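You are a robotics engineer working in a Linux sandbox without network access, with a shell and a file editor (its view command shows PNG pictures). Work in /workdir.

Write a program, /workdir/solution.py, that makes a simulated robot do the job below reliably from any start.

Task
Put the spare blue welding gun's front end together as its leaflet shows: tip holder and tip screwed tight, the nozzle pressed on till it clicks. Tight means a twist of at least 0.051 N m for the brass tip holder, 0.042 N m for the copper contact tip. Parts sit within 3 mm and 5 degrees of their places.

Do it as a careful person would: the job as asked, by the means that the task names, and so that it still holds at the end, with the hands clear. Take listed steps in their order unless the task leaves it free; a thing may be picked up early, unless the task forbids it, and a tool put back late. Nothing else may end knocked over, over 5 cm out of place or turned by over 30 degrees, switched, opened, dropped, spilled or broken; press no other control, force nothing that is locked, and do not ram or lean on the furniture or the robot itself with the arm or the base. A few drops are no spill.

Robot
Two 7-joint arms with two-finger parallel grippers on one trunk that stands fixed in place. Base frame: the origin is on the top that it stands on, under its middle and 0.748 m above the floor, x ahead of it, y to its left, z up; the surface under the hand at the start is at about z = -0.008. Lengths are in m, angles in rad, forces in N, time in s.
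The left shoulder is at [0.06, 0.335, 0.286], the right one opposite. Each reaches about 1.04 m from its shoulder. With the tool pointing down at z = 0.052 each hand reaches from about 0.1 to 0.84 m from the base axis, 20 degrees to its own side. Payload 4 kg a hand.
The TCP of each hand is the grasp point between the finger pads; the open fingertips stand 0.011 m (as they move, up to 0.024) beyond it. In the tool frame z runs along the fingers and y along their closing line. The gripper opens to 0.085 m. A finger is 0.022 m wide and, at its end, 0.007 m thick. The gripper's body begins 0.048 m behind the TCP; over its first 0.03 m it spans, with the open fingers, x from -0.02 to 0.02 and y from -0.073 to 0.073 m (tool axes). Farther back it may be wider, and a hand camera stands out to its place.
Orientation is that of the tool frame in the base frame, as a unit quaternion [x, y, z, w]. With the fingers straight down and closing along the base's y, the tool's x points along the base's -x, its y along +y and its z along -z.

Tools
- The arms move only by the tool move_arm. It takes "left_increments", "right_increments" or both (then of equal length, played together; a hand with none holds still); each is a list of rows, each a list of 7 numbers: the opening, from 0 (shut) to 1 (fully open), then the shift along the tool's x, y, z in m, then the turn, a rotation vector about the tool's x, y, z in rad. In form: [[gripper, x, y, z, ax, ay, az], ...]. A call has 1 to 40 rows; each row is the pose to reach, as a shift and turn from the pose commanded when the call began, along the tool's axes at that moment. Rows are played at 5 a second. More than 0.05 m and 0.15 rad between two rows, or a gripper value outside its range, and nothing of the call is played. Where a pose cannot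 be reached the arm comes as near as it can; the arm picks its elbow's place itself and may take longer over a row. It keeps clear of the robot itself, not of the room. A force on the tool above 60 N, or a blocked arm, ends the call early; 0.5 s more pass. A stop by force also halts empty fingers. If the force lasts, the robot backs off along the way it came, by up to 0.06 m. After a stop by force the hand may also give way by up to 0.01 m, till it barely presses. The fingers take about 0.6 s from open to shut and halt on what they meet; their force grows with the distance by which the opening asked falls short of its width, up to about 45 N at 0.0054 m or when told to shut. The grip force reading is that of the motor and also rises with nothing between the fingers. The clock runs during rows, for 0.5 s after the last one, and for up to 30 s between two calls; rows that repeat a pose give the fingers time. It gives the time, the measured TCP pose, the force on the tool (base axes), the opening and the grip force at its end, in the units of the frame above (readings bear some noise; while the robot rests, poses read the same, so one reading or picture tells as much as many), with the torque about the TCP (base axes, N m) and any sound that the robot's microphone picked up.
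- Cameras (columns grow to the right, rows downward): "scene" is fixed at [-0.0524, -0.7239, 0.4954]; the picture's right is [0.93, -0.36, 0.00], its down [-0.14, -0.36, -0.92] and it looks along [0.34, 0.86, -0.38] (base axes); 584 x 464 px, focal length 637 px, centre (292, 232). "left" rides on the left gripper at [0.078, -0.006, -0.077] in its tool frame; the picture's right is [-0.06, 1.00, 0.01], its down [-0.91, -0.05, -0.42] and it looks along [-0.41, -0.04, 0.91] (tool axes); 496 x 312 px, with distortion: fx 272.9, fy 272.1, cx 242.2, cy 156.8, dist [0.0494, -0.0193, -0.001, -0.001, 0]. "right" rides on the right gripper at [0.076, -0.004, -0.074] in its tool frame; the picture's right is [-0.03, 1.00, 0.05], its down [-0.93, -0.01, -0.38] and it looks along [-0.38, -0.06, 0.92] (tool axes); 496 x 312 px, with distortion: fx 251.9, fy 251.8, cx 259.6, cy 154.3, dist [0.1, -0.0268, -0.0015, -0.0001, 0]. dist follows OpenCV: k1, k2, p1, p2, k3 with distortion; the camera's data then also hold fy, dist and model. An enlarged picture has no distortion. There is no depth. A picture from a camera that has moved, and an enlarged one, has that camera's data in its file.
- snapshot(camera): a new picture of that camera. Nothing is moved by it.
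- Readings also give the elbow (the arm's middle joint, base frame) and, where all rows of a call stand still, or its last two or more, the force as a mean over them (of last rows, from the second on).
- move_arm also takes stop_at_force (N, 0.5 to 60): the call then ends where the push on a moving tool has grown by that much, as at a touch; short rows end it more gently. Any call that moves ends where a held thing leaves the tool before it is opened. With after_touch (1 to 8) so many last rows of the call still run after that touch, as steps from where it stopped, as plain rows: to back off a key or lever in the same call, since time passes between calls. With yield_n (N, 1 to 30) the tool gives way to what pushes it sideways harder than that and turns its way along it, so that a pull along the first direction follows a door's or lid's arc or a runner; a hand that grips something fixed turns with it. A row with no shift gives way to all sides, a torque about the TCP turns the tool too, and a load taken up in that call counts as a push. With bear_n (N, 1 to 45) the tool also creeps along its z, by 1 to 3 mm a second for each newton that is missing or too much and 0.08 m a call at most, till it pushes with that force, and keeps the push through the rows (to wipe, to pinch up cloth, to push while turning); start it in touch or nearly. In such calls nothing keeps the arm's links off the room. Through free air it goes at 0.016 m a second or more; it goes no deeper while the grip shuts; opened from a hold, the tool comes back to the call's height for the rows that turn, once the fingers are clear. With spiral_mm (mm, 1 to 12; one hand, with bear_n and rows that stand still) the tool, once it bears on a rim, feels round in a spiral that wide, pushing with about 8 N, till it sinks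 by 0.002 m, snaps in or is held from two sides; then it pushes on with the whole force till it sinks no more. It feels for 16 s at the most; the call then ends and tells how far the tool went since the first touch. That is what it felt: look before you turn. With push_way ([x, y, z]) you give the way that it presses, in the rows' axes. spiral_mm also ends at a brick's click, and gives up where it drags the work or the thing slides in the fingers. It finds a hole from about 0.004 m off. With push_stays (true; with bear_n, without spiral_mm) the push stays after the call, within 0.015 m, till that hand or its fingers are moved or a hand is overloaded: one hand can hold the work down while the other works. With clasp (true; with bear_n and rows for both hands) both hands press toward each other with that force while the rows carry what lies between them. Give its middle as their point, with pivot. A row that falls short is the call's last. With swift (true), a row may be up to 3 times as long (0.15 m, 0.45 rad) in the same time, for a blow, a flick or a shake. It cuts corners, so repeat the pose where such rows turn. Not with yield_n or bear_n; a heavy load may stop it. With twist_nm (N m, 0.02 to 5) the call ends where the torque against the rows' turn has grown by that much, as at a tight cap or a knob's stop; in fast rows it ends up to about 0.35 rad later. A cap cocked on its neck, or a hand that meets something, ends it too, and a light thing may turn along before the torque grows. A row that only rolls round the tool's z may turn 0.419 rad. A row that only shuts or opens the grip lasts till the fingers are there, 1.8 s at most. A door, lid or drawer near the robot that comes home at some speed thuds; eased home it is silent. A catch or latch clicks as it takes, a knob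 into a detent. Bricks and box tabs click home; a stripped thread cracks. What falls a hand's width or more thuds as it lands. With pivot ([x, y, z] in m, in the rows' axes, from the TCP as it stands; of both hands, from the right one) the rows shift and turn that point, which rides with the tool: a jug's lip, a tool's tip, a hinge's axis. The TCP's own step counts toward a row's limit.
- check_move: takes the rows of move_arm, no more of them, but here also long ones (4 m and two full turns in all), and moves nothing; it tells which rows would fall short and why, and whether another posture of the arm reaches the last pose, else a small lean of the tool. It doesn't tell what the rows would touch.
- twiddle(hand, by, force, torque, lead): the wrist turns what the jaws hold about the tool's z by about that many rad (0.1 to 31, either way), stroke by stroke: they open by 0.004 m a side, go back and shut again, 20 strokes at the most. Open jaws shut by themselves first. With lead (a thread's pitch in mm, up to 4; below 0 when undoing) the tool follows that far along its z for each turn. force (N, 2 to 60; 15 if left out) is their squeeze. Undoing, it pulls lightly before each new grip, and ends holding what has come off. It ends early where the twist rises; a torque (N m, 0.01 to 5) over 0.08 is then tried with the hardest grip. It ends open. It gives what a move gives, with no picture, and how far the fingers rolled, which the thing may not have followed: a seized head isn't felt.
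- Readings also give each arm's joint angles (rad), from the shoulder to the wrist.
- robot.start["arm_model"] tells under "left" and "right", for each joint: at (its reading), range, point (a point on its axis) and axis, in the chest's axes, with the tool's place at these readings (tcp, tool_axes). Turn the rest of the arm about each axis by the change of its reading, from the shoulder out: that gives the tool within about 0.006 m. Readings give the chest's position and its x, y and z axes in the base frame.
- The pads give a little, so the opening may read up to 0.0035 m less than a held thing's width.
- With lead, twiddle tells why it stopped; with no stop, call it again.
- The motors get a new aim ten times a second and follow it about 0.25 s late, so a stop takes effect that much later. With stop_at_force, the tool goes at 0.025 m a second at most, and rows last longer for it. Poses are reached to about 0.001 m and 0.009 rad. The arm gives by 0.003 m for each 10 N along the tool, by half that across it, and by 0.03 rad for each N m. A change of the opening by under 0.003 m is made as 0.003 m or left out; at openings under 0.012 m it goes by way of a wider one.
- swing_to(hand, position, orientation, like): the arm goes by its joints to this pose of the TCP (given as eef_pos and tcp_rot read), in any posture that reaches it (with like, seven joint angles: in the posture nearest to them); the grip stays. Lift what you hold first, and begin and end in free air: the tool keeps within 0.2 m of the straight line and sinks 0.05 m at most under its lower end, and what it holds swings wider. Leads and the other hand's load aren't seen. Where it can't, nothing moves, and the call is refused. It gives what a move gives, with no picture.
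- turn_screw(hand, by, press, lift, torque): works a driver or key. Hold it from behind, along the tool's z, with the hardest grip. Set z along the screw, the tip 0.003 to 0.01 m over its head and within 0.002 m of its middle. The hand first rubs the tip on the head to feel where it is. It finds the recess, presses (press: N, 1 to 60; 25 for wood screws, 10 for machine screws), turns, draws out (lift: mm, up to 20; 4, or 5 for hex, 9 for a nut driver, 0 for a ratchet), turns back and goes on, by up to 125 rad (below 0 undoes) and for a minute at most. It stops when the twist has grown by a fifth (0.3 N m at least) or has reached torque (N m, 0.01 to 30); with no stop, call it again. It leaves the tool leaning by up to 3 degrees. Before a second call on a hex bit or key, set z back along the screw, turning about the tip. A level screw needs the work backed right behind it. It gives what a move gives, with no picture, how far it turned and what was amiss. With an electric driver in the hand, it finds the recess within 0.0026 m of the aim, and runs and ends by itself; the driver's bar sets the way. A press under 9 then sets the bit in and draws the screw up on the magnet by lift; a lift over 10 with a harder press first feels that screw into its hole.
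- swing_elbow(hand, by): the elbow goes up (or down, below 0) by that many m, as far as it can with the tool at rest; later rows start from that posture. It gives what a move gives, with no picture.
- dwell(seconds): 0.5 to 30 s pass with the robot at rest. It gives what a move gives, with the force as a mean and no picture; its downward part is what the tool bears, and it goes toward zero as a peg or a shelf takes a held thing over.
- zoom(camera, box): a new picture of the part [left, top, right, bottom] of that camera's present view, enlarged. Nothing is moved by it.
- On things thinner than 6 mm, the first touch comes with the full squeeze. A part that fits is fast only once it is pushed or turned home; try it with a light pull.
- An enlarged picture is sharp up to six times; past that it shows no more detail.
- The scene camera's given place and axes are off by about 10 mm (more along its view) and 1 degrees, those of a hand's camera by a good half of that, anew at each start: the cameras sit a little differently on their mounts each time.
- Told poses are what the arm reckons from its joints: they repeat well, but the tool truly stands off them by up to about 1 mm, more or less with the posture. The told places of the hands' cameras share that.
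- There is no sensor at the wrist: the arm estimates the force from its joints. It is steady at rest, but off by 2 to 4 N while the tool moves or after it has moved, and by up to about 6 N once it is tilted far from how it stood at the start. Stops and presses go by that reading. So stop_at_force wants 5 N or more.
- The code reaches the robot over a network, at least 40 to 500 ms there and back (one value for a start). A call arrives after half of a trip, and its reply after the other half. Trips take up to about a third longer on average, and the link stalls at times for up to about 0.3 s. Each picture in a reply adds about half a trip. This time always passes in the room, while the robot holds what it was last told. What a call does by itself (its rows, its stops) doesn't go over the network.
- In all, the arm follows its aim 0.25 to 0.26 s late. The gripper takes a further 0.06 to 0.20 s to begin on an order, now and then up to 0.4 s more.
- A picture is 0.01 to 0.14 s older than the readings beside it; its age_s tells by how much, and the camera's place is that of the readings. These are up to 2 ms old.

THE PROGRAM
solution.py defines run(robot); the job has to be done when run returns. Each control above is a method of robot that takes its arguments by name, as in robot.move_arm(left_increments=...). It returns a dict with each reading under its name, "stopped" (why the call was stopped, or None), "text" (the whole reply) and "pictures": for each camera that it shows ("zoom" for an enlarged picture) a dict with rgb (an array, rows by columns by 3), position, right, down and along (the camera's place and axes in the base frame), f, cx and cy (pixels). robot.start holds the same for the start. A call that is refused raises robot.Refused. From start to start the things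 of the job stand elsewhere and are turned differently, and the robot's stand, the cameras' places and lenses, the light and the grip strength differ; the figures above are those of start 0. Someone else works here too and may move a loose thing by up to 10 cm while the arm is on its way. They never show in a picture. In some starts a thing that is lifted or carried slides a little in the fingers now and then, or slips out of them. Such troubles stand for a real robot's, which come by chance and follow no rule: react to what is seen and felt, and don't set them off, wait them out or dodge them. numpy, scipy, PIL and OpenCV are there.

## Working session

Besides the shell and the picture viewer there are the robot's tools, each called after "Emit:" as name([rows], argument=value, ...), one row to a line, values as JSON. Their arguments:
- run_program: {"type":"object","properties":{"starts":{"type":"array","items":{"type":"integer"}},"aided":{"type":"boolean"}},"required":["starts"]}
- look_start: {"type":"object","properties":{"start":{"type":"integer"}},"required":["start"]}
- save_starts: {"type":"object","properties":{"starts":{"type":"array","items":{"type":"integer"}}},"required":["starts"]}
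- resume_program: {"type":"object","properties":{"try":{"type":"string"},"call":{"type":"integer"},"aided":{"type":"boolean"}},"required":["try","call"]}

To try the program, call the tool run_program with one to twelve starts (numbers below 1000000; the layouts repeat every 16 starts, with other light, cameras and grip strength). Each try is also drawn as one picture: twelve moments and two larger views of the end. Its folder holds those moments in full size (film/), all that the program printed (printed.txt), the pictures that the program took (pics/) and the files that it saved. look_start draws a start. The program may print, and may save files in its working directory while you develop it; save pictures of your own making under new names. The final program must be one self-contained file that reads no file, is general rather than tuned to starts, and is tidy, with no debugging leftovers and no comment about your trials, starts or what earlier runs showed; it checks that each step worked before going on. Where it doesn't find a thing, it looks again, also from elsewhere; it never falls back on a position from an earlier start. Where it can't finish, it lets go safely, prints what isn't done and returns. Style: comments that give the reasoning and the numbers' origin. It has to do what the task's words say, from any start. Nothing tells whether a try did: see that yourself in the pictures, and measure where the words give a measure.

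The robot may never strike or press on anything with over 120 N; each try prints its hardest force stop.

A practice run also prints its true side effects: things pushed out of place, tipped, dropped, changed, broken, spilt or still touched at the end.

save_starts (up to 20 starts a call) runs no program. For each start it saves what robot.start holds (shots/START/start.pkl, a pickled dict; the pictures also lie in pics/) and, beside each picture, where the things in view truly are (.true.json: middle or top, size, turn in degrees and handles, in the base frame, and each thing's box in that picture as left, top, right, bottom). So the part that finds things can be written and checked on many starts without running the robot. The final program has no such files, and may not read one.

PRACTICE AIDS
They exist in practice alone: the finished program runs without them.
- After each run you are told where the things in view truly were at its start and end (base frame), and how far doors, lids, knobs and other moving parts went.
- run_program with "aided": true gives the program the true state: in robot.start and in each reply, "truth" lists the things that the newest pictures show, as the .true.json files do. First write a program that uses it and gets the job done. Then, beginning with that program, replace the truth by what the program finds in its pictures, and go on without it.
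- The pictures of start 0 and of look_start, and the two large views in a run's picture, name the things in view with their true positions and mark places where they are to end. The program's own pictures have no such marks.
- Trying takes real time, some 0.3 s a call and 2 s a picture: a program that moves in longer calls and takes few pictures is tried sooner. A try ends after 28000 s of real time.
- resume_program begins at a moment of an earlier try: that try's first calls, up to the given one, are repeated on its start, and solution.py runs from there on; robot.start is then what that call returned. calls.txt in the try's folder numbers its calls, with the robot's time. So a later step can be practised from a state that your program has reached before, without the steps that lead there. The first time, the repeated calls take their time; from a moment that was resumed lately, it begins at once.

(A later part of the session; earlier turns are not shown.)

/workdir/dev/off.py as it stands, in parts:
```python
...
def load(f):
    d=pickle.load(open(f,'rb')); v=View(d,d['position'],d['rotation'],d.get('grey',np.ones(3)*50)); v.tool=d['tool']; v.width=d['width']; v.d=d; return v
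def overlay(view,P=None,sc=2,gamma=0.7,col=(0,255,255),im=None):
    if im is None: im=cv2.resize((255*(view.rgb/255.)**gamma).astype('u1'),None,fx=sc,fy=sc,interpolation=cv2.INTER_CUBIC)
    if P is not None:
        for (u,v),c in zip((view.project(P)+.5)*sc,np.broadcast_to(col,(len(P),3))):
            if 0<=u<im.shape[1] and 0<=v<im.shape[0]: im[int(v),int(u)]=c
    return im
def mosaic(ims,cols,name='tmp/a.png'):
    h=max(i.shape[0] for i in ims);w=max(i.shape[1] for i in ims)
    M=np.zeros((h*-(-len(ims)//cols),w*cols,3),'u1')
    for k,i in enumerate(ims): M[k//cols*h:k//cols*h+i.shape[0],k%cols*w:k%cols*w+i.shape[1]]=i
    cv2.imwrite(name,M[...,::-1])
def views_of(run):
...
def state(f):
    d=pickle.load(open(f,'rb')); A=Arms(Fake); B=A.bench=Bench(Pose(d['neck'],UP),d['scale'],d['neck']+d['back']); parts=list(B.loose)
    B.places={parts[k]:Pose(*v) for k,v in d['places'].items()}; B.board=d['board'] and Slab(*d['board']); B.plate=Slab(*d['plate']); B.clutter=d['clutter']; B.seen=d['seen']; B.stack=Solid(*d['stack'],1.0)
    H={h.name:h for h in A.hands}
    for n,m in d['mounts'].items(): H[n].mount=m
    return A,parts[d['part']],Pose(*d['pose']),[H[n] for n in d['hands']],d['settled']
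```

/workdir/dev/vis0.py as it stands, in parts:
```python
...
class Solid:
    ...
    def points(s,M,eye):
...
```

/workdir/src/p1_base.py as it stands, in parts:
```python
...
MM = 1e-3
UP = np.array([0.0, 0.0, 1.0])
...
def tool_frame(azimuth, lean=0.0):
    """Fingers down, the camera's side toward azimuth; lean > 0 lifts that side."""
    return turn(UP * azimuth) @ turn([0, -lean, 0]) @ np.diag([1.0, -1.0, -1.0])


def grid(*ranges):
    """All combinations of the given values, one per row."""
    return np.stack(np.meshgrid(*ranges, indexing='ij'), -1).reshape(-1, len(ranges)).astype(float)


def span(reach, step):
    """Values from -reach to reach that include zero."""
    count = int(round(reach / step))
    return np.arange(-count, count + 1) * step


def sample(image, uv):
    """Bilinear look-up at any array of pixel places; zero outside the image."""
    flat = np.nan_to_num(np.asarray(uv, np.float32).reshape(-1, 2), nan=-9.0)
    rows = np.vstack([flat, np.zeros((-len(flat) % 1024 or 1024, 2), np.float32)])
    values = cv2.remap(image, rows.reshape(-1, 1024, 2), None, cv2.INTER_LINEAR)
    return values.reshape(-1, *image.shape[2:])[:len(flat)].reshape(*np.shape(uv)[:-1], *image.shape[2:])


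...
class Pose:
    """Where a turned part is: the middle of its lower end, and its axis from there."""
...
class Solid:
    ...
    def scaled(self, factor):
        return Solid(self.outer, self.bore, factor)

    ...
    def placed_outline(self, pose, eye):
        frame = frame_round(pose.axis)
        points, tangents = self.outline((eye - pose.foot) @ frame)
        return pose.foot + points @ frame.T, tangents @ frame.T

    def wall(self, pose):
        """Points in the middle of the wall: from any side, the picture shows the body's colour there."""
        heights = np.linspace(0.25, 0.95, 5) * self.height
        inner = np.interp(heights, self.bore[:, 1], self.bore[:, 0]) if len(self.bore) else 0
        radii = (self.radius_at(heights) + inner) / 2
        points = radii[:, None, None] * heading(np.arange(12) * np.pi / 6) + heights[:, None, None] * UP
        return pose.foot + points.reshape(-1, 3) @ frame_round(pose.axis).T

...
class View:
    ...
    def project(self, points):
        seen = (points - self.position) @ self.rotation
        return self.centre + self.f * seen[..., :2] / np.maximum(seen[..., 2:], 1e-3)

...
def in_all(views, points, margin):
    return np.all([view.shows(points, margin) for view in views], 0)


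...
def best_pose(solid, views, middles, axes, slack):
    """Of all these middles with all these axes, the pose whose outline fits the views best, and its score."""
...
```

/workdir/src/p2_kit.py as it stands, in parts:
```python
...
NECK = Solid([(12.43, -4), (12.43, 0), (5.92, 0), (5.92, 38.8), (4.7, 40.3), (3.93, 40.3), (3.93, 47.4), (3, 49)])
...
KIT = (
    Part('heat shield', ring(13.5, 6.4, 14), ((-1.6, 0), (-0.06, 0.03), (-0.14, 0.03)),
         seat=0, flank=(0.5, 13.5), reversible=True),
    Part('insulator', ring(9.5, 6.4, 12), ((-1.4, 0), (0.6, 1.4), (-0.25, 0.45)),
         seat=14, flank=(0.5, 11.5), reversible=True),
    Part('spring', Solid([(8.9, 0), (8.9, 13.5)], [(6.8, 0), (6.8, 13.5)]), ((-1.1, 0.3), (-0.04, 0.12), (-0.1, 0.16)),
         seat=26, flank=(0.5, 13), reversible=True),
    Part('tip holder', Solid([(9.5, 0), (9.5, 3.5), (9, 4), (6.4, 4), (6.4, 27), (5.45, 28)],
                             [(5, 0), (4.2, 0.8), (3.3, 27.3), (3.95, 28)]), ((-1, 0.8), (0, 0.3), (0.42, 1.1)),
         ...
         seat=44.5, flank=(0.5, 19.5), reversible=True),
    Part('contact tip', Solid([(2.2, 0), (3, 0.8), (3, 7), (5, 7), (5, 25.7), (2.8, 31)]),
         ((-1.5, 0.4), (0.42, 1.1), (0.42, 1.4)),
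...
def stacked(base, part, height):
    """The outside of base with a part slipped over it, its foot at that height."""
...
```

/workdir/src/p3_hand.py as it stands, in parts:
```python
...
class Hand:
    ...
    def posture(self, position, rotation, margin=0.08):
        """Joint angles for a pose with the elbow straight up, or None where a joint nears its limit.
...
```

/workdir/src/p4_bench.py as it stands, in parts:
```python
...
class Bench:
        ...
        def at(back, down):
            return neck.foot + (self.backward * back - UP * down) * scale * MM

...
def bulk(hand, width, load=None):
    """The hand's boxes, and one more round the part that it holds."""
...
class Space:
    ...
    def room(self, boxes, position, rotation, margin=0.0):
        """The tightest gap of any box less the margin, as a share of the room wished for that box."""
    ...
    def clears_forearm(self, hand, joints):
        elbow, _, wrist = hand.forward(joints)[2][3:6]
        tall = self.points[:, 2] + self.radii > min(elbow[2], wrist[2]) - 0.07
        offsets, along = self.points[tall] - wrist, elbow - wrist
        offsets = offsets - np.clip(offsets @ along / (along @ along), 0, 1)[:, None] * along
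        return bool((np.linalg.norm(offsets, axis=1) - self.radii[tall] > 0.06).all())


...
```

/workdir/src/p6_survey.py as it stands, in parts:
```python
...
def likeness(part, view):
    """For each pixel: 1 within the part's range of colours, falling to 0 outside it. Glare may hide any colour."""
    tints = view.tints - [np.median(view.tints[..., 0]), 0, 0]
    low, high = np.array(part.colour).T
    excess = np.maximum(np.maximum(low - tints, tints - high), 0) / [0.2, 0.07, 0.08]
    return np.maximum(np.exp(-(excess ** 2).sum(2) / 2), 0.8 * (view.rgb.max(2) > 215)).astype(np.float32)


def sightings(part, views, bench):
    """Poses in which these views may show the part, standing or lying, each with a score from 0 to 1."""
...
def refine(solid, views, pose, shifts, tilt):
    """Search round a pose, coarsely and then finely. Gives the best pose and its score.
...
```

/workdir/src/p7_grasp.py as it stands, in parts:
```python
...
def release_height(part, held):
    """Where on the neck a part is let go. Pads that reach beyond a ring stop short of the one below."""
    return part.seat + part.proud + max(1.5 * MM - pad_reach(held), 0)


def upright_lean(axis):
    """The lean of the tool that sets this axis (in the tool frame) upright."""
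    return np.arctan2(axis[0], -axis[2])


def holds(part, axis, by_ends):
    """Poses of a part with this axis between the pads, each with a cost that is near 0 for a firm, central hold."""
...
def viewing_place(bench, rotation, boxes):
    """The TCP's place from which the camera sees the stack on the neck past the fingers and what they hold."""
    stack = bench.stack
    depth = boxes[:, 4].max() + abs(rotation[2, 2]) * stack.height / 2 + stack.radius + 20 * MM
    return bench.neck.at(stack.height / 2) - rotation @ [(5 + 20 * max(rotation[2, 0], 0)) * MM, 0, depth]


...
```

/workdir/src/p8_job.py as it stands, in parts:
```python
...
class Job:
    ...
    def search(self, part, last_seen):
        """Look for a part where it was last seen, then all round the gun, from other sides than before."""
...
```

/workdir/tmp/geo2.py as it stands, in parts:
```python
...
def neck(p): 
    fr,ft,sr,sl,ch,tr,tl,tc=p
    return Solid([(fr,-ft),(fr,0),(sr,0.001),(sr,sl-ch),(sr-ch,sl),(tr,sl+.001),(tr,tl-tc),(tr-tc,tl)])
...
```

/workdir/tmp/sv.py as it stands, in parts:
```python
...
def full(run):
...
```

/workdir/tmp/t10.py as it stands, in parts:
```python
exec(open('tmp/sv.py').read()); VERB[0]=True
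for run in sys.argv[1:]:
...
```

View /workdir/tmp/a.png

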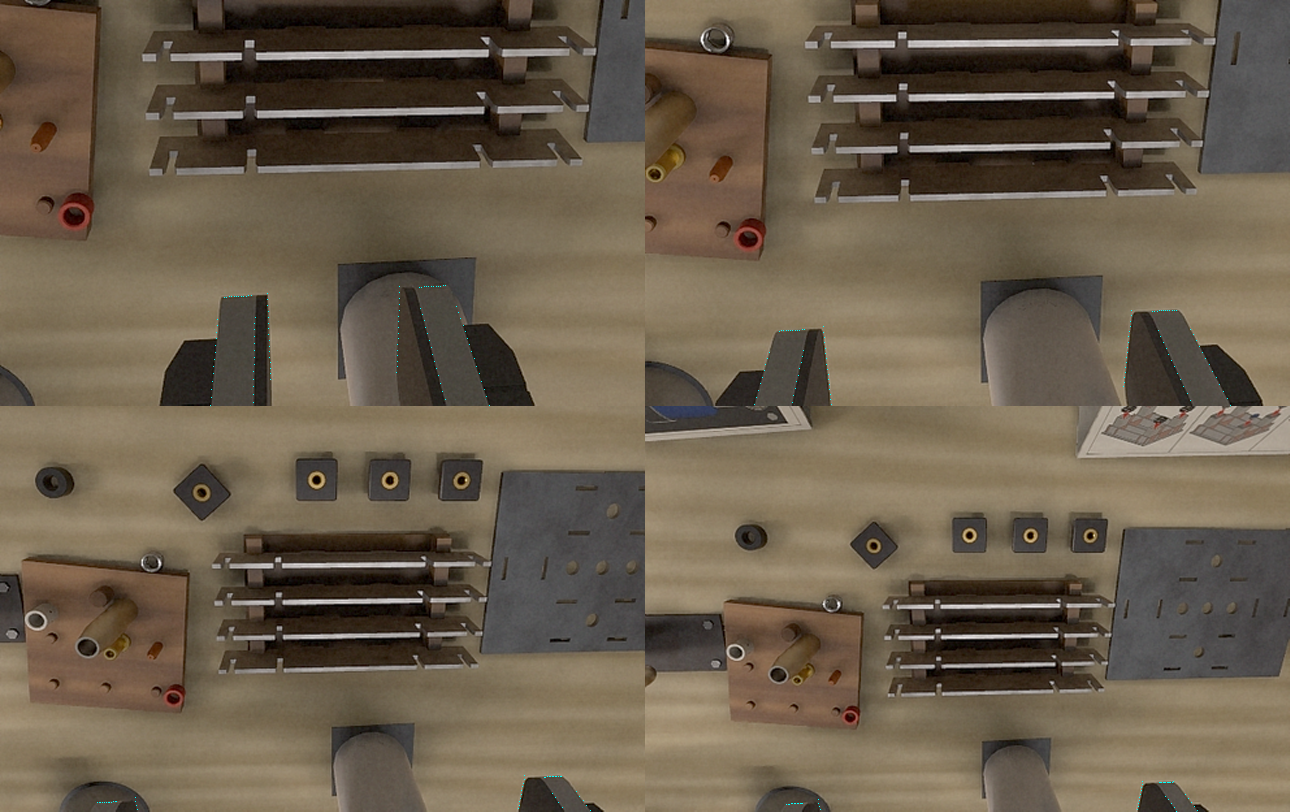

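```bash
cd /workdir && grep -h "confirm spring" runs/024_start*/log.txt | cut -c1-150; echo; grep -h "# hold\|# slid" runs/024_start*/log.txt | cut -c1-90 | sed 's/  # //' | awk '/^hold/{printf "\n%s",$0;next}{printf "  | %s",$0}' | sort | sed 's/heat shield/shield/; s/tip holder/holder/; s/contact tip/tip/'; echo; grep -h -B6 -A2 "REFUSED" runs/024_start49/log.txt | cut -c1-170; grep -h "press<\|lowered nozzle" runs/024_start*/log.txt | cut -c1-150
```

```text
  # confirm spring 0.3298 0.5601 0.9932 [ 0.1709  0.0638 -0.0023] [0. 0. 1.] gap [-0.1 -1.2 -1.3] tilt 0
  # confirm spring 0.2458 0.2602 0.961 [ 0.2698  0.2854 -0.0003] [0.9976 0.0694 0.    ] gap [-125.2   77.4    0.7] tilt 0
  # confirm spring 0.2239 0.144 0.9963 [ 0.1832  0.2482 -0.0002] [-0.9955  0.0943  0.    ] gap [-211.8   40.2    0.8] tilt 0
  # confirm spring 0.2027 0.5014 0.9267 [0.3116 0.0253 0.0135] [-0.1508  0.9572 -0.2472] gap [ -83.4 -182.7   14.5] tilt 0
  # confirm spring 0.2823 0.6168 0.9997 [0.2714 0.0217 0.014 ] [-0.1294  0.9916  0.    ] gap [-123.6 -186.3   15. ] tilt 0
  # confirm spring 0.27 0.4172 0.9864 [0.307  0.0258 0.0155] [-0.1044  0.9933  0.05  ] gap [ -88.  -182.2   16.5] tilt 0
  # confirm spring 0.2625 0.6801 1.0 [0.308  0.0258 0.018 ] [-0.1243  0.991  -0.0498] gap [ -87.  -182.2   19. ] tilt 0
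  # confirm spring 0.329 0.6354 0.9999 [0.2729 0.0219 0.0189] [-0.1294  0.9916  0.    ] gap [-122.1 -186.1   19.9] tilt 0
  # confirm spring 0.2909 0.6205 0.999 [0.2715 0.0218 0.0161] [-0.1294  0.9916  0.    ] gap [-123.5 -186.2   17.1] tilt 0
  # confirm spring 0.2703 0.6936 1.0 [0.2363 0.0182 0.0182] [-0.1236  0.9873 -0.0997] gap [-158.7 -189.8   19.2] tilt 0
  # confirm spring 0.3258 0.4317 0.9987 [0.2354 0.0182 0.016 ] [-0.1045  0.9945  0.    ] gap [-159.6 -189.8   17. ] tilt 0
  # confirm spring 0.3421 0.696 1.0 [0.2362 0.0183 0.0157] [-0.1045  0.9945  0.    ] gap [-158.8 -189.7   16.7] tilt 0
  # confirm spring 0.3777 0.4567 0.9986 [0.235  0.0177 0.0134] [-0.1541  0.9881  0.    ] gap [-160.  -190.3   14.4] tilt 0
  # confirm spring 0.2774 0.3792 0.9591 [0.2465 0.0576 0.0049] [0. 0. 1.] gap [2.5 1.6 1.9] tilt 0
  # confirm spring 0.2689 0.4677 0.8737 [ 0.2612 -0.0849  0.0133] [0. 0. 1.] gap [-0.8  0.1 -2.7] tilt 0
  # confirm spring 0.3582 0.4811 0.9412 [0.1803 0.2143 0.0024] [0. 0. 1.] gap [-0.7  1.3  1.4] tilt 0
  # confirm spring 0.2492 0.2835 0.9606 [0.261  0.1017 0.0031] [ 0.9998 -0.02    0.    ] gap [-91.   29.7   2.1] tilt 0
  # confirm spring 0.2118 0.6489 0.9607 [ 0.352   0.0719 -0.0009] [-0.0499 -0.0498  0.9975] gap [ 0.  -0.1 -1.9] tilt 0
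  # confirm spring 0.2422 0.2749 0.9202 [ 0.2835 -0.051   0.0063] [ 0.9976 -0.0699  0.    ] gap [-67.5  27.    0.3] tilt 0
  # confirm spring 0.2238 0.595 0.9339 [ 0.3511 -0.077   0.0061] [ 0.     -0.0998  0.995 ] gap [0.1 1.  0.1] tilt 0


hold tip 0.1666 0.1996 [-2.  -0.   1.5] 0.0
hold tip 0.1702 0.2008 [-2. -0.  3.] 0.05
hold tip 0.2362 0.2354 [-1.5  0.   1. ] 0.0
hold tip 0.3014 0.4104 [-0.5 -0.   1.5] 0.0  | slid 0.4045 [ 0.  0. -1.]
hold tip 0.3598 0.391 [-2.   0.   2.5] 0.0
hold tip 0.3681 0.3596 [-0.5 -0.  -0. ] 0.0
hold diffuser 0.3123 0.3882 [ 1.   0.  -1.5] 0.0
hold diffuser 0.3689 0.3541 [ 1.  -0.  -1.5] 0.0
hold diffuser 0.4175 0.3782 [ 1.5  0.  -1. ] 0.0
hold diffuser 0.4229 0.4229 [0. 0. 0.] 0.0
hold diffuser 0.5225 0.5264 [ 1.   0.  -1.5] 0.0
hold shield 0.0772 0.5981 [ 2.5 -0.   2. ] 0.0  | slid 0.5609 [ 0.   0.  -3.6]
hold shield 0.4672 0.4947 [-1.  0.  1.] 0.0
hold shield 0.4776 0.345 [ 0.5  0.  -0.5] 0.0
hold shield 0.4863 0.6178 [-1.5  0.   1. ] 0.0
hold shield 0.5485 0.4442 [0. 0. 0.] 0.0
hold shield 0.58 0.5122 [0. 0. 0.] 0.0
hold shield 0.6514 0.6219 [-1.  -0.   1.5] 0.0
hold insulator 0.3989 0.4887 [-1.5 -0.   2.5] 0.0
hold insulator 0.4268 0.3848 [-2.   0.   1.5] 0.0
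hold insulator 0.4782 0.3877 [ 0.5  0.  -1. ] 0.0
hold insulator 0.5424 0.5484 [-0.5  0.   0.5] 0.0
hold insulator 0.5896 0.5946 [-1.5 -0.   2. ] 0.0
hold insulator 0.626 0.6392 [-0.  -0.   0.5] 0.0
hold insulator 0.7209 0.6774 [-0.5  0.   0. ] 0.0
hold nozzle 0.2489 0.2273 [ 0.  -0.  -0.5] 0.0
hold nozzle 0.4067 0.4105 [-0.   0.   0.5] 0.0
hold nozzle 0.4088 0.4098 [-0.5  0.   0.5] 0.0
hold nozzle 0.4378 0.3829 [-0.5 -0.   0.5] 0.0
hold nozzle 0.4932 0.4772 [-0.5 -0.   0.5] 0.0
hold nozzle 0.53 0.53 [0. 0. 0.] 0.0
hold spring 0.1644 0.534 [-0.  0. -1.] 0.2  | slid 0.3265 [ 0.   0.  -7.4]
hold spring 0.1758 0.3666 [-3. -0.  4.] 0.2  | slid 0.2978 [  0.   0. -13.]
hold spring 0.2296 0.5676 [-1.  -0.  -1.5] 0.3  | slid 0.3664 [ 0.   0.  -1.8]
hold spring 0.2814 0.4973 [-3. -0.  2.] 0.15  | slid 0.3219 [ 0.   0.  -3.4]
hold spring 0.2833 0.4841 [-3. -0.  3.] 0.1  | slid 0.3017 [ 0.  0. -1.]
hold spring 0.2987 0.5131 [-1.5 -0.  -1. ] 0.3  | slid 0.328 [ 0.   0.  -4.2]
hold spring 0.3047 0.5037 [-3. -0. -0.] 0.3  | slid 0.3137 [ 0.   0.  -4.4]
hold spring 0.3112 0.4858 [-3. -0.  3.] 0.2  | slid 0.3337 [ 0.   0.  -2.4]
hold spring 0.4069 0.4692 [-0.5 -0.   2.5] 0.3
hold spring 0.5104 0.6184 [-1.5 -0.   2.5] 0.1
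hold holder 0.3163 0.3267 [ 1.  0. -1.] 0.05
hold holder 0.3787 0.4207 [-3.  -0.   3.5] 0.1
hold holder 0.4008 0.378 [-0.5 -0.  -0. ] 0.0
hold holder 0.4097 0.3792 [ 1.  -0.  -1.5] 0.05
hold holder 0.4151 0.4716 [-1.5  0.   2. ] 0.0
hold holder 0.4267 0.4271 [-2. -0.  2.] 0.0

  # plan 10 True 3.2287
254 528.0 move_ l pick_up<fit  [228.0, 87.6, 70.5] F [-1.4, -1.0, -0.4] w 31.7  
255 531.4 move_ l pick_up<fit {'stop_at_force': 10.0} [231.4, 112.5, 22.2] F [-1.7, -2.7, 0.5] w 31.7  
256 533.4 move_ l pick_up<fit  [231.5, 112.4, 22.2] F [-1.5, -2.7, 0.5] w 19.2  
257 535.0 move_ l pick_up<fit  [231.2, 112.4, 44.3] F [-1.1, -1.8, -1.2] w 19.2  
258 536.1 move_ l travel<put_on_neck  [231.3, 113.1, 74.7] F [0.0, -1.2, -1.3] w 19.2  
259 swing_to REFUSED it found no way there; nothing moved
  # TROUBLE diffuser swing_to was refused: it found no way there; nothing moved
260 537.2 move_ l travel<set_down  [231.3, 113.1, 76.8] F [-1.1, -0.8, -1.0] w 19.2  
  # lowered nozzle short -0.2459 gap [0.  0.4 0.5] tilt 0
361 812.9 move_ r press<drive_home  [272.6, 157.3, 190.5] F [0.7, 0.1, 0.3] w 25.2  
362 816.1 move_ r press<drive_home {'bear_n': 20} [273.2, 159.1, 175.0] F [0.9, -1.2, 15.4] w 24.5  
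363 819.3 move_ r press<drive_home {'bear_n': 32} [273.0, 159.2, 158.9] F [-3.2, -8.4, 32.0] w 24.5  {'heard': 'snap'}
  # lowered nozzle short 2.1178 gap [0.6 1.  1.8] tilt 0
  # lowered nozzle short 2.3915 gap [-0.2 -0.1  1. ] tilt 1
357 869.4 move_ l press<drive_home  [265.7, -13.3, 194.9] F [-1.0, 1.3, 1.7] w 23.9  
358 872.7 move_ l press<drive_home {'bear_n': 20} [265.7, -14.0, 184.6] F [-2.4, 2.0, 14.8] w 23.7  
359 876.0 move_ l press<drive_home {'bear_n': 32} [266.9, -16.0, 159.7] F [-1.1, 1.6, 24.2] w 23.7  {'heard': 'snap'}
  # lowered nozzle short 1.6434 gap [0.7 0.4 1.3] tilt 0
  # lowered nozzle short 0.2794 gap [ 0.1 -0.7  1.7] tilt 0
399 962.9 move_ r press<drive_home  [232.8, 113.9, 197.3] F [-0.3, 0.0, 1.0] w 23.9  
400 966.2 move_ r press<drive_home {'bear_n': 20} [232.7, 114.5, 183.0] F [-2.9, -3.8, 18.4] w 23.9  {'heard': 'snap'}
  # lowered nozzle short 5.5864 gap [ 0.2  0.1 -0.2] tilt 0
```

```bash
cd /workdir && cat > tmp/t21.py <<'E'
exec(open('dev/off.py').read())
ims=[]
for run in ['023_start50','024_start57','024_start58','024_start62','024_start63','024_start49']:
    A=[v for v in views_of(run) if v.d['who']=='measure_hold']
    ims.append(overlay(A[2],sc=0.9))
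mosaic(ims,3)
E
python3 tmp/t21.py
```

```text
(no output)
```

View /workdir/tmp/a.png

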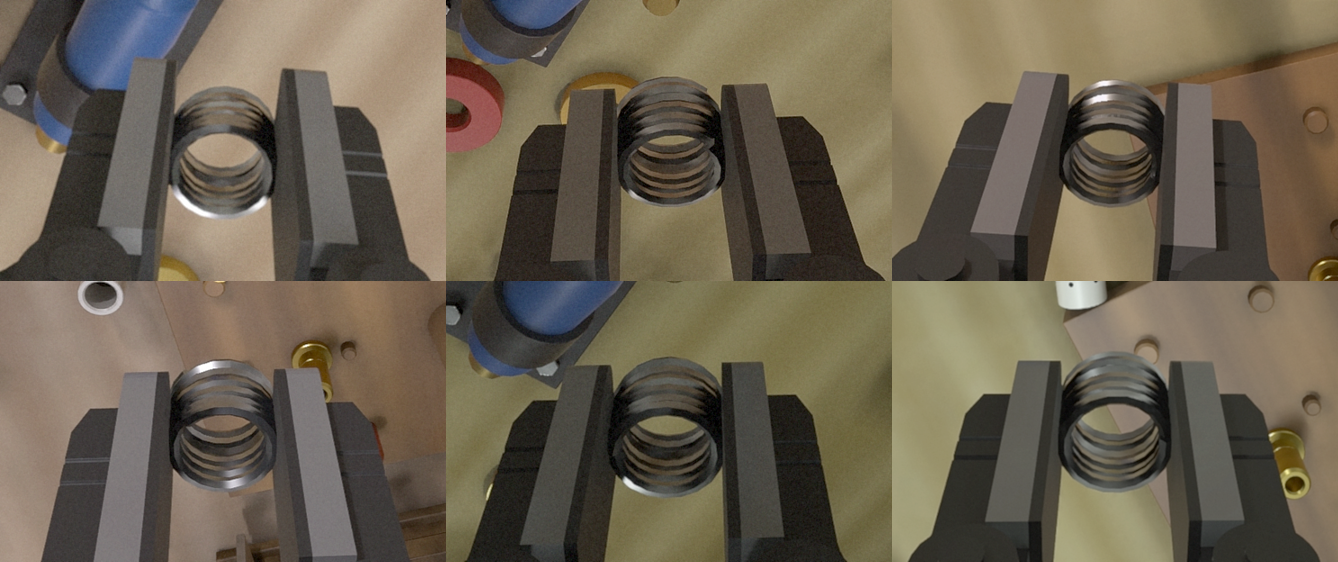

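```bash
cd /workdir && cat >> dev/off.py <<'E'
def scale_of(run): return pickle.load(open(f'/workdir/runs/{run}/g01.pkl','rb'))['scale']
E
cat > tmp/t21.py <<'E'
exec(open('dev/off.py').read())
ims=[]
for run in ['023_start50','024_start57','024_start58','024_start62','024_start63','024_start49']:
    v=[v for v in views_of(run) if v.d['who']=='measure_hold'][2]
    S=KIT[2].scaled(scale_of(run)).solid; p=Pose(v.d['target']-UP*S.height/2,UP)
    im=overlay(v,S.placed_outline(p,v.position)[0],sc=2.4,gamma=.55); c=(v.project(v.d['target'])*2.4).astype(int)
    ims.append(im[max(c[1]-220,0):c[1]+220,c[0]-200:c[0]+200])
mosaic(ims,3)
E
python3 tmp/t21.py
```

```text
(no output)
```

View /workdir/tmp/a.png

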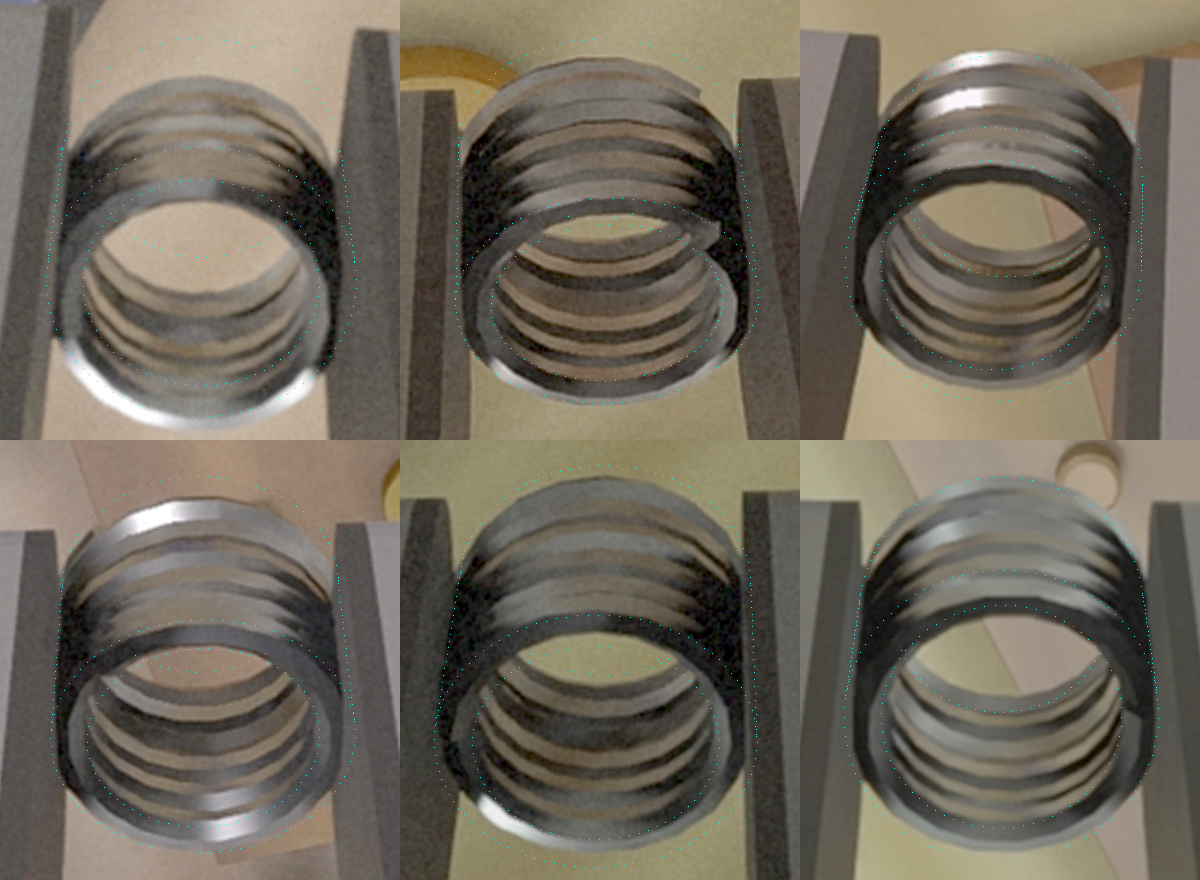

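```bash
cd /workdir && cat > tmp/t22.py <<'E'
exec(open('tmp/sv.py').read())
for run in sys.argv[1:]:
    A,B,tiles,T,hands=full(run); B.seen=np.vstack([B.seen,grid(np.arange(.1,.5,.02),B.neck.foot[1]+span(.38,.02),[B.level])])
    for part in B.loose[:3]: B.stack=stacked(B.stack,part,part.seat); del B.places[part]
    part=B.loose[3]; print(run,B.neck.foot)
    for hand in hands:
        space=A.space(hand,without=NECK)
        for phi in (60,75,90,-60,-75,-90):
            ax=np.array([np.sin(np.radians(phi)),0,-np.cos(np.radians(phi))]); held=min(holds(part,ax,False),key=lambda g:g[0])[1]
            boxes=bulk(hand,2*part.solid.radius,(part,held)); s=''
            for az in np.arange(24)*np.pi/12:
                R=tool_frame(az,upright_lean(ax))
                P=[B.neck.at(h)-R@held.foot for h in (release_height(part,held),B.stack.height+.015)]+[viewing_place(B,R,boxes)]
                rooms=[space.room(hand.boxes(.027),p,R) for p in P]; J=[hand.posture(p,R) for p in P]
                s+= 'k' if J[0] is None or J[1] is None else 'r' if min(rooms[:2])<.3 else 'f' if not all(space.clears_forearm(hand,j) for j in J[:2]) else 'K' if J[2] is None else 'R' if rooms[2]<.3 else 'F' if not space.clears_forearm(hand,J[2]) else '#'
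            print(hand.name[0],'%4d'%phi,s)
E
python3 tmp/t22.py 020_start48 020_start52 020_start53
```

```text
020_start48 [0.2778 0.0339 0.1055]
l   60 rrFrrrkkkkkkRRrR#Kkkkkkk
l   75 krfrrkkkkkkkkrrrrkkkkkkk
l   90 kkrrkkkkkkkkkkrrkrkkkkkk
l  -60 rrrr#RkkkkkkrrFrrrkkkkkk
l  -75 krrrrrkkkkkkrrfrrkkkkkkk
l  -90 kkrrrrkkkkkkrrrrkkkkkkkk
r   60 rrkkkkk###RRKkkkkkkkrrFf
r   75 rkkkkkkkKrrrkkkkkkkkkrFf
r   90 krkkkkkrkrrkkkkkkkkkkkFf
r  -60 rkkkkkkkrrFfrrkkkkkR#Rrr
r  -75 kkkkkkkkkrFfrrkkkkkrRrrr
r  -90 kkkkkkkkkkFfrrkkkkkrrrrk
020_start52 [0.2317 0.0587 0.1117]
r   60 rrkkkkkK#RRRRkkkkkkkkrff
r   75 rkkkkkkkkrrrkkkkkkkkkkff
r   90 kkkkkkkRkrrkkkkkkkkkkkff
r  -60 rkkkkkkkkrffrrkkkkk##Rrr
r  -75 kkkkkkkkkkffrrkkkkkkRrrr
r  -90 kkkkkkkkkkffrrkkkkkRrrrk
l   60 rrrFrrKkkkKRRRRR#kkkkkkk
l   75 krrFrkkkkkkkrrrrkkkkkkkk
l   90 kkrRkkkkkkkkkrrkkRkkkkkk
l  -60 rrrR#kkkkkkkrrr#rrKkkkrr
l  -75 rrrrRkkkkkkkrrrFrkkkkkkk
l  -90 krrrRrkkkkkkrrrrkkkkkkkk
020_start53 [0.204  0.2345 0.1091]
r   60 rrrrrKK###RRkkkkkkkkkkkr
r   75 rrrkkkkkRrrrkkkkkkkkkkkr
r   90 rrkkrkKkkrrkkkkkkkkkkkkk
r  -60 kkkkkkkkkkkrrrrrrk####rr
r  -75 kkkkkkkkkkkrrrrrrkKRRrrr
r  -90 kkkkkkkkkkkkrrrrkkkrrrrk
l   60 kkkkr#kkkkkkkkR#kkkkkkkk
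l   75 kkkkkkkkkkkkkkkkkkkkkkkk
l   90 krkkkkkkkkkkkkkkkkkkkkkk
l  -60 rrr###kkkkkkkkkrr####Rrr
l  -75 rrrrRRkkkkkkkkrrr#RRRrrr
l  -90 rrrr#RrkkkkkkrrrrrRrrkkk
```

```bash
cd /workdir && cat > tmp/t23.py <<'E'
exec(open('tmp/sv.py').read())
def topmap(A,hand):
    B=A.bench; im=np.full((560,640,3),255,'u1'); S=600
    px=lambda p:(int(320-(p[1]-B.neck.foot[1])*S),int(520-p[0]*S))
    sp=A.space(hand); o=np.argsort(sp.points[:,2])
    for p,r in zip(sp.points[o],sp.radii[o]):
        c=cv2.applyColorMap(np.uint8([[np.clip(p[2]/.3,0,1)*255]]),cv2.COLORMAP_JET)[0,0,::-1].tolist()
        cv2.circle(im,px(p),max(int(r*S),1),c,1 if r>.03 else -1)
    cv2.circle(im,px(B.neck.foot),int(.33*S),(0,0,0),1)
    return im
if __name__=='__main__':
  ims=[]
  for f in sys.argv[1:]:
    A,part,pose,H,_=state(f); ims.append(topmap(A,H[0]))
  mosaic(ims,2)
E
python3 tmp/t23.py runs/024_start{49,57,62,56}/g01.pkl
```

```text
(no output)
```

View /workdir/tmp/a.png

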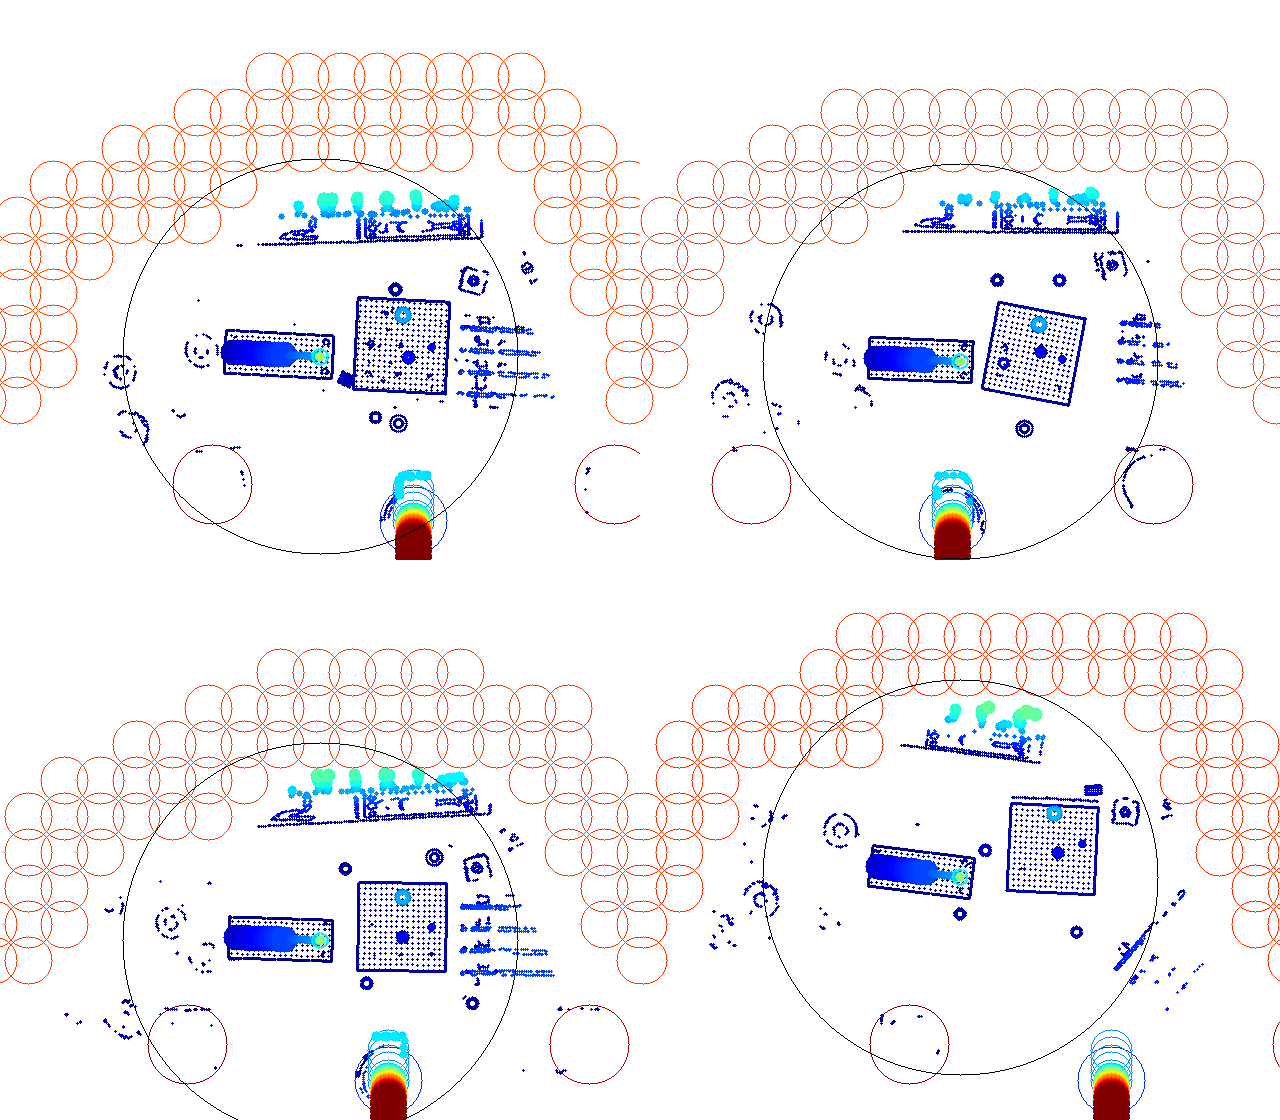

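```bash
cd /workdir && cat > tmp/t24.py <<'E'
# on-neck verification: with/without hypothesis
exec(open('dev/off.py').read())
import itertools,re
for run in sys.argv[1:]:
    A=views_of(run); d=pickle.load(open(f'runs/{run}/g01.pkl','rb')); k=d['scale']; neck=Pose(d['neck'],UP)
    L=open(f'runs/{run}/log.txt').read().split('\n'); vs=[]; G=[]
    for l in L:
        m=re.search(r'views_round<height_on_neck v(\d+)',l)
        if m: vs.append(A[int(m.group(1))-1])
        if '# on neck' in l: G.append((l.split('on neck ')[1],vs)); vs=[]
    P=[p.scaled(k) for p in KIT]; S=[NECK.scaled(k)]
    for p in P: S.append(stacked(S[-1],p,p.seat))
    for txt,V in G:
        i=[txt.startswith(p.name) for p in P].index(True); out=f'{run[-2:]} {P[i].name[-6:]:7}'
        for j in (i,i+1)[:7-i]:
            part=P[j]; solid=part.solid; stack=S[j]
            rises=np.arange(-3,(stack.height-part.seat)/MM+1)
            pose,score=refine(solid,V,Pose(neck.at(part.seat),UP),grid(span(1,1),span(1,1),rises)*MM,0.08 if j==6 else 0)
            h=(pose.foot-neck.foot)[2]
            sc=[best_pose(s,V,neck.at(s.height/2)+grid(span(1.2,.4),span(1.2,.4),span(1.8,.6))*MM,[UP],.3*MM)[1] for s in (stack,stacked(stack,part,h))]
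            cols=[]
            for v in V:
                w=solid.wall(pose); front=((w-pose.foot)[:,:2]@(v.position-pose.foot)[:2])>0
                cols.append(sample(likeness(part,v),v.project(w[front])).mean())
            out+=' | %s sc %.2f col %.2f bare %.2f with %.2f ex %5.1f'%('T' if j==i else 'F',score,np.mean(cols),*sc,(h-part.seat)*1e3)
        print(out)
E
(python3 tmp/t24.py 024_start49 024_start63 > tmp/o1.txt & python3 tmp/t24.py 024_start58 024_start56 > tmp/o2.txt; wait); cat tmp/o1.txt tmp/o2.txt | sort -s -k2,2
```

```text
49 ct tip  | T sc 0.53 col 0.97 bare 0.32 with 0.44 ex   3.6 | F sc 0.05 col 0.77 bare 0.37 with 0.08 ex  -4.9
49 ct tip  | T sc 0.56 col 0.94 bare 0.32 with 0.40 ex  -0.6 | F sc 0.05 col 0.66 bare 0.41 with 0.11 ex  -5.3
63 ct tip  | T sc 0.54 col 0.95 bare 0.41 with 0.48 ex   4.0 | F sc 0.09 col 0.81 bare 0.43 with 0.10 ex   0.2
63 ct tip  | T sc 0.48 col 0.96 bare 0.41 with 0.46 ex   0.6 | F sc 0.08 col 0.78 bare 0.48 with 0.11 ex   2.3
58 ct tip  | T sc 0.42 col 0.96 bare 0.43 with 0.53 ex   5.0 | F sc 0.06 col 0.76 bare 0.45 with 0.07 ex  -4.8
58 ct tip  | T sc 0.42 col 0.94 bare 0.41 with 0.52 ex   0.6 | F sc 0.08 col 0.81 bare 0.52 with 0.09 ex  -4.8
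56 ct tip  | T sc 0.43 col 0.87 bare 0.47 with 0.54 ex   3.4 | F sc 0.04 col 0.76 bare 0.50 with 0.10 ex   5.8
56 ct tip  | T sc 0.43 col 0.91 bare 0.46 with 0.53 ex  -0.6 | F sc 0.05 col 0.83 bare 0.52 with 0.10 ex   3.8
49 ffuser  | T sc 0.19 col 0.26 bare 0.63 with 0.46 ex  -4.2 | F sc 0.09 col 0.09 bare 0.37 with 0.34 ex  -1.0
63 ffuser  | T sc 0.49 col 0.94 bare 0.41 with 0.46 ex  -0.4 | F sc 0.05 col 0.06 bare 0.46 with 0.33 ex  -2.8
58 ffuser  | T sc 0.62 col 0.92 bare 0.48 with 0.51 ex   1.0 | F sc 0.08 col 0.10 bare 0.58 with 0.47 ex  -1.6
56 ffuser  | T sc 0.49 col 0.96 bare 0.46 with 0.58 ex  -0.4 | F sc 0.05 col 0.16 bare 0.57 with 0.48 ex  -0.4
49 holder  | T sc 0.57 col 0.95 bare 0.41 with 0.58 ex   4.0 | F sc 0.18 col 0.26 bare 0.45 with 0.34 ex  -0.2
49 holder  | T sc 0.57 col 0.93 bare 0.39 with 0.62 ex  -0.4 | F sc 0.18 col 0.26 bare 0.62 with 0.46 ex  -4.8
63 holder  | T sc 0.51 col 0.92 bare 0.33 with 0.53 ex   5.6 | F sc 0.15 col 0.00 bare 0.38 with 0.30 ex   3.0
63 holder  | T sc 0.50 col 0.93 bare 0.32 with 0.51 ex   0.0 | F sc 0.17 col 0.00 bare 0.51 with 0.37 ex  -1.8
58 holder  | T sc 0.51 col 0.91 bare 0.39 with 0.60 ex   4.6 | F sc 0.11 col 0.22 bare 0.43 with 0.32 ex   0.6
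58 holder  | T sc 0.52 col 0.93 bare 0.41 with 0.59 ex   0.6 | F sc 0.10 col 0.25 bare 0.61 with 0.37 ex  -1.2
56 holder  | T sc 0.56 col 0.96 bare 0.41 with 0.56 ex   3.6 | F sc 0.14 col 0.18 bare 0.43 with 0.37 ex   0.6
56 holder  | T sc 0.54 col 0.96 bare 0.42 with 0.61 ex  -0.6 | F sc 0.14 col 0.19 bare 0.61 with 0.42 ex  -4.8
49 nozzle  | T sc 0.42 col 0.94 bare 0.10 with 0.45 ex   3.0
49 nozzle  | T sc 0.42 col 0.94 bare 0.10 with 0.50 ex   0.0
63 nozzle  | T sc 0.30 col 1.00 bare 0.14 with 0.22 ex  20.6
56 nozzle  | T sc 0.25 col 0.98 bare 0.14 with 0.21 ex  13.4
49 shield  | T sc 0.37 col 0.87 bare 0.33 with 0.58 ex  -0.4 | F sc 0.04 col 0.00 bare 0.59 with 0.39 ex  10.2
63 shield  | T sc 0.27 col 0.94 bare 0.34 with 0.54 ex   0.6 | F sc 0.05 col 0.00 bare 0.53 with 0.37 ex   5.0
58 shield  | T sc 0.38 col 0.81 bare 0.32 with 0.54 ex   0.6 | F sc 0.03 col 0.00 bare 0.60 with 0.48 ex   0.6
56 shield  | T sc 0.38 col 0.83 bare 0.29 with 0.56 ex   0.6 | F sc 0.07 col 0.00 bare 0.59 with 0.40 ex   3.6
49 spring  | T sc 0.42 col 0.96 bare 0.59 with 0.67 ex  -1.0 | F sc 0.13 col 0.56 bare 0.64 with 0.36 ex  -4.8
63 spring  | T sc 0.41 col 0.80 bare 0.53 with 0.59 ex  -2.0 | F sc 0.12 col 0.74 bare 0.58 with 0.34 ex  -4.2
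58 spring  | T sc 0.43 col 0.96 bare 0.61 with 0.72 ex  -0.8 | F sc 0.14 col 0.73 bare 0.71 with 0.40 ex  -4.2
56 spring  | T sc 0.33 col 0.96 bare 0.57 with 0.63 ex  -1.2 | F sc 0.13 col 0.64 bare 0.61 with 0.38 ex  -2.6
49 ulator  | T sc 0.31 col 1.00 bare 0.58 with 0.64 ex   0.6 | F sc 0.08 col 0.03 bare 0.65 with 0.50 ex  -0.6
63 ulator  | T sc 0.31 col 1.00 bare 0.51 with 0.59 ex   0.4 | F sc 0.10 col 0.00 bare 0.59 with 0.43 ex  -1.2
58 ulator  | T sc 0.28 col 0.32 bare 0.53 with 0.67 ex   0.2 | F sc 0.18 col 0.00 bare 0.67 with 0.51 ex  -3.6
56 ulator  | T sc 0.29 col 1.00 bare 0.52 with 0.65 ex  -0.4 | F sc 0.17 col 0.00 bare 0.64 with 0.49 ex  -5.4
```

```bash
cd /workdir && cat >> dev/off.py <<'E'
import re
def tiles_of(run):
    A=views_of(run); ns=[int(m) for m in re.findall(r'look_down<scan v(\d+)',open(f'/workdir/runs/{run}/log.txt').read())]
    return [[A[n-1] for n in ns[i:i+4]][::-1] for i in range(0,len(ns),4)]
E
cat > tmp/t25.py <<'E'
exec(open('dev/off.py').read())
ims=[]
for run in ['023_start50']+['024_start%d'%s for s in (54,57,58,62,63,49,56)]:
    A,_,_,_,_=state(f'runs/{run}/g01.pkl'); B=A.bench; part=B.loose[2]
    for V in tiles_of(run)[:1]:
        c=np.array(V[0].d['truth']['spring']['centre']); F=sightings(part,V,B)
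        print(run,[('%.2f'%s+('T' if np.linalg.norm(p.at(.007)-c)<.007 else '')+('u' if p.axis[2]>.7 else 'l')) for s,p in F[:9]],in_all(V,c,0))
        u=V[0].project(c).astype(int); im=np.pad(V[0].rgb,((30,30),(30,30),(0,0)))[u[1]+8:u[1]+52,u[0]+8:u[0]+52]
        ims.append(cv2.resize((255*(im/255.)**.7).astype('u1'),None,fx=6,fy=6,interpolation=cv2.INTER_CUBIC))
mosaic(ims,4)
E
python3 tmp/t25.py
```

```text
023_start50 ['0.36Tu', '0.33u', '0.26u', '0.23Tl', '0.22l', '0.20l', '0.19l', '0.19l', '0.18u'] True
024_start54 ['0.31u', '0.27u', '0.25l', '0.22l', '0.20l', '0.20l', '0.20u', '0.18l', '0.16l'] FalseTraceback (most recent call last):
  File "/workdir/tmp/t25.py", line 9, in <module>
    ims.append(cv2.resize((255*(im/255.)**.7).astype('u1'),None,fx=6,fy=6,interpolation=cv2.INTER_CUBIC))
               ~~~~~~~~~~^^^^^^^^^^^^^^^^^^^^^^^^^^^^^^^^^^^^^^^^^^^^^^^^^^^^^^^^^^^^^^^^^^^^^^^^^^^^^^^
cv2.error: OpenCV(4.12.0) /io/opencv/modules/imgproc/src/resize.cpp:4208: error: (-215:Assertion failed) !ssize.empty() in function 'resize'
```

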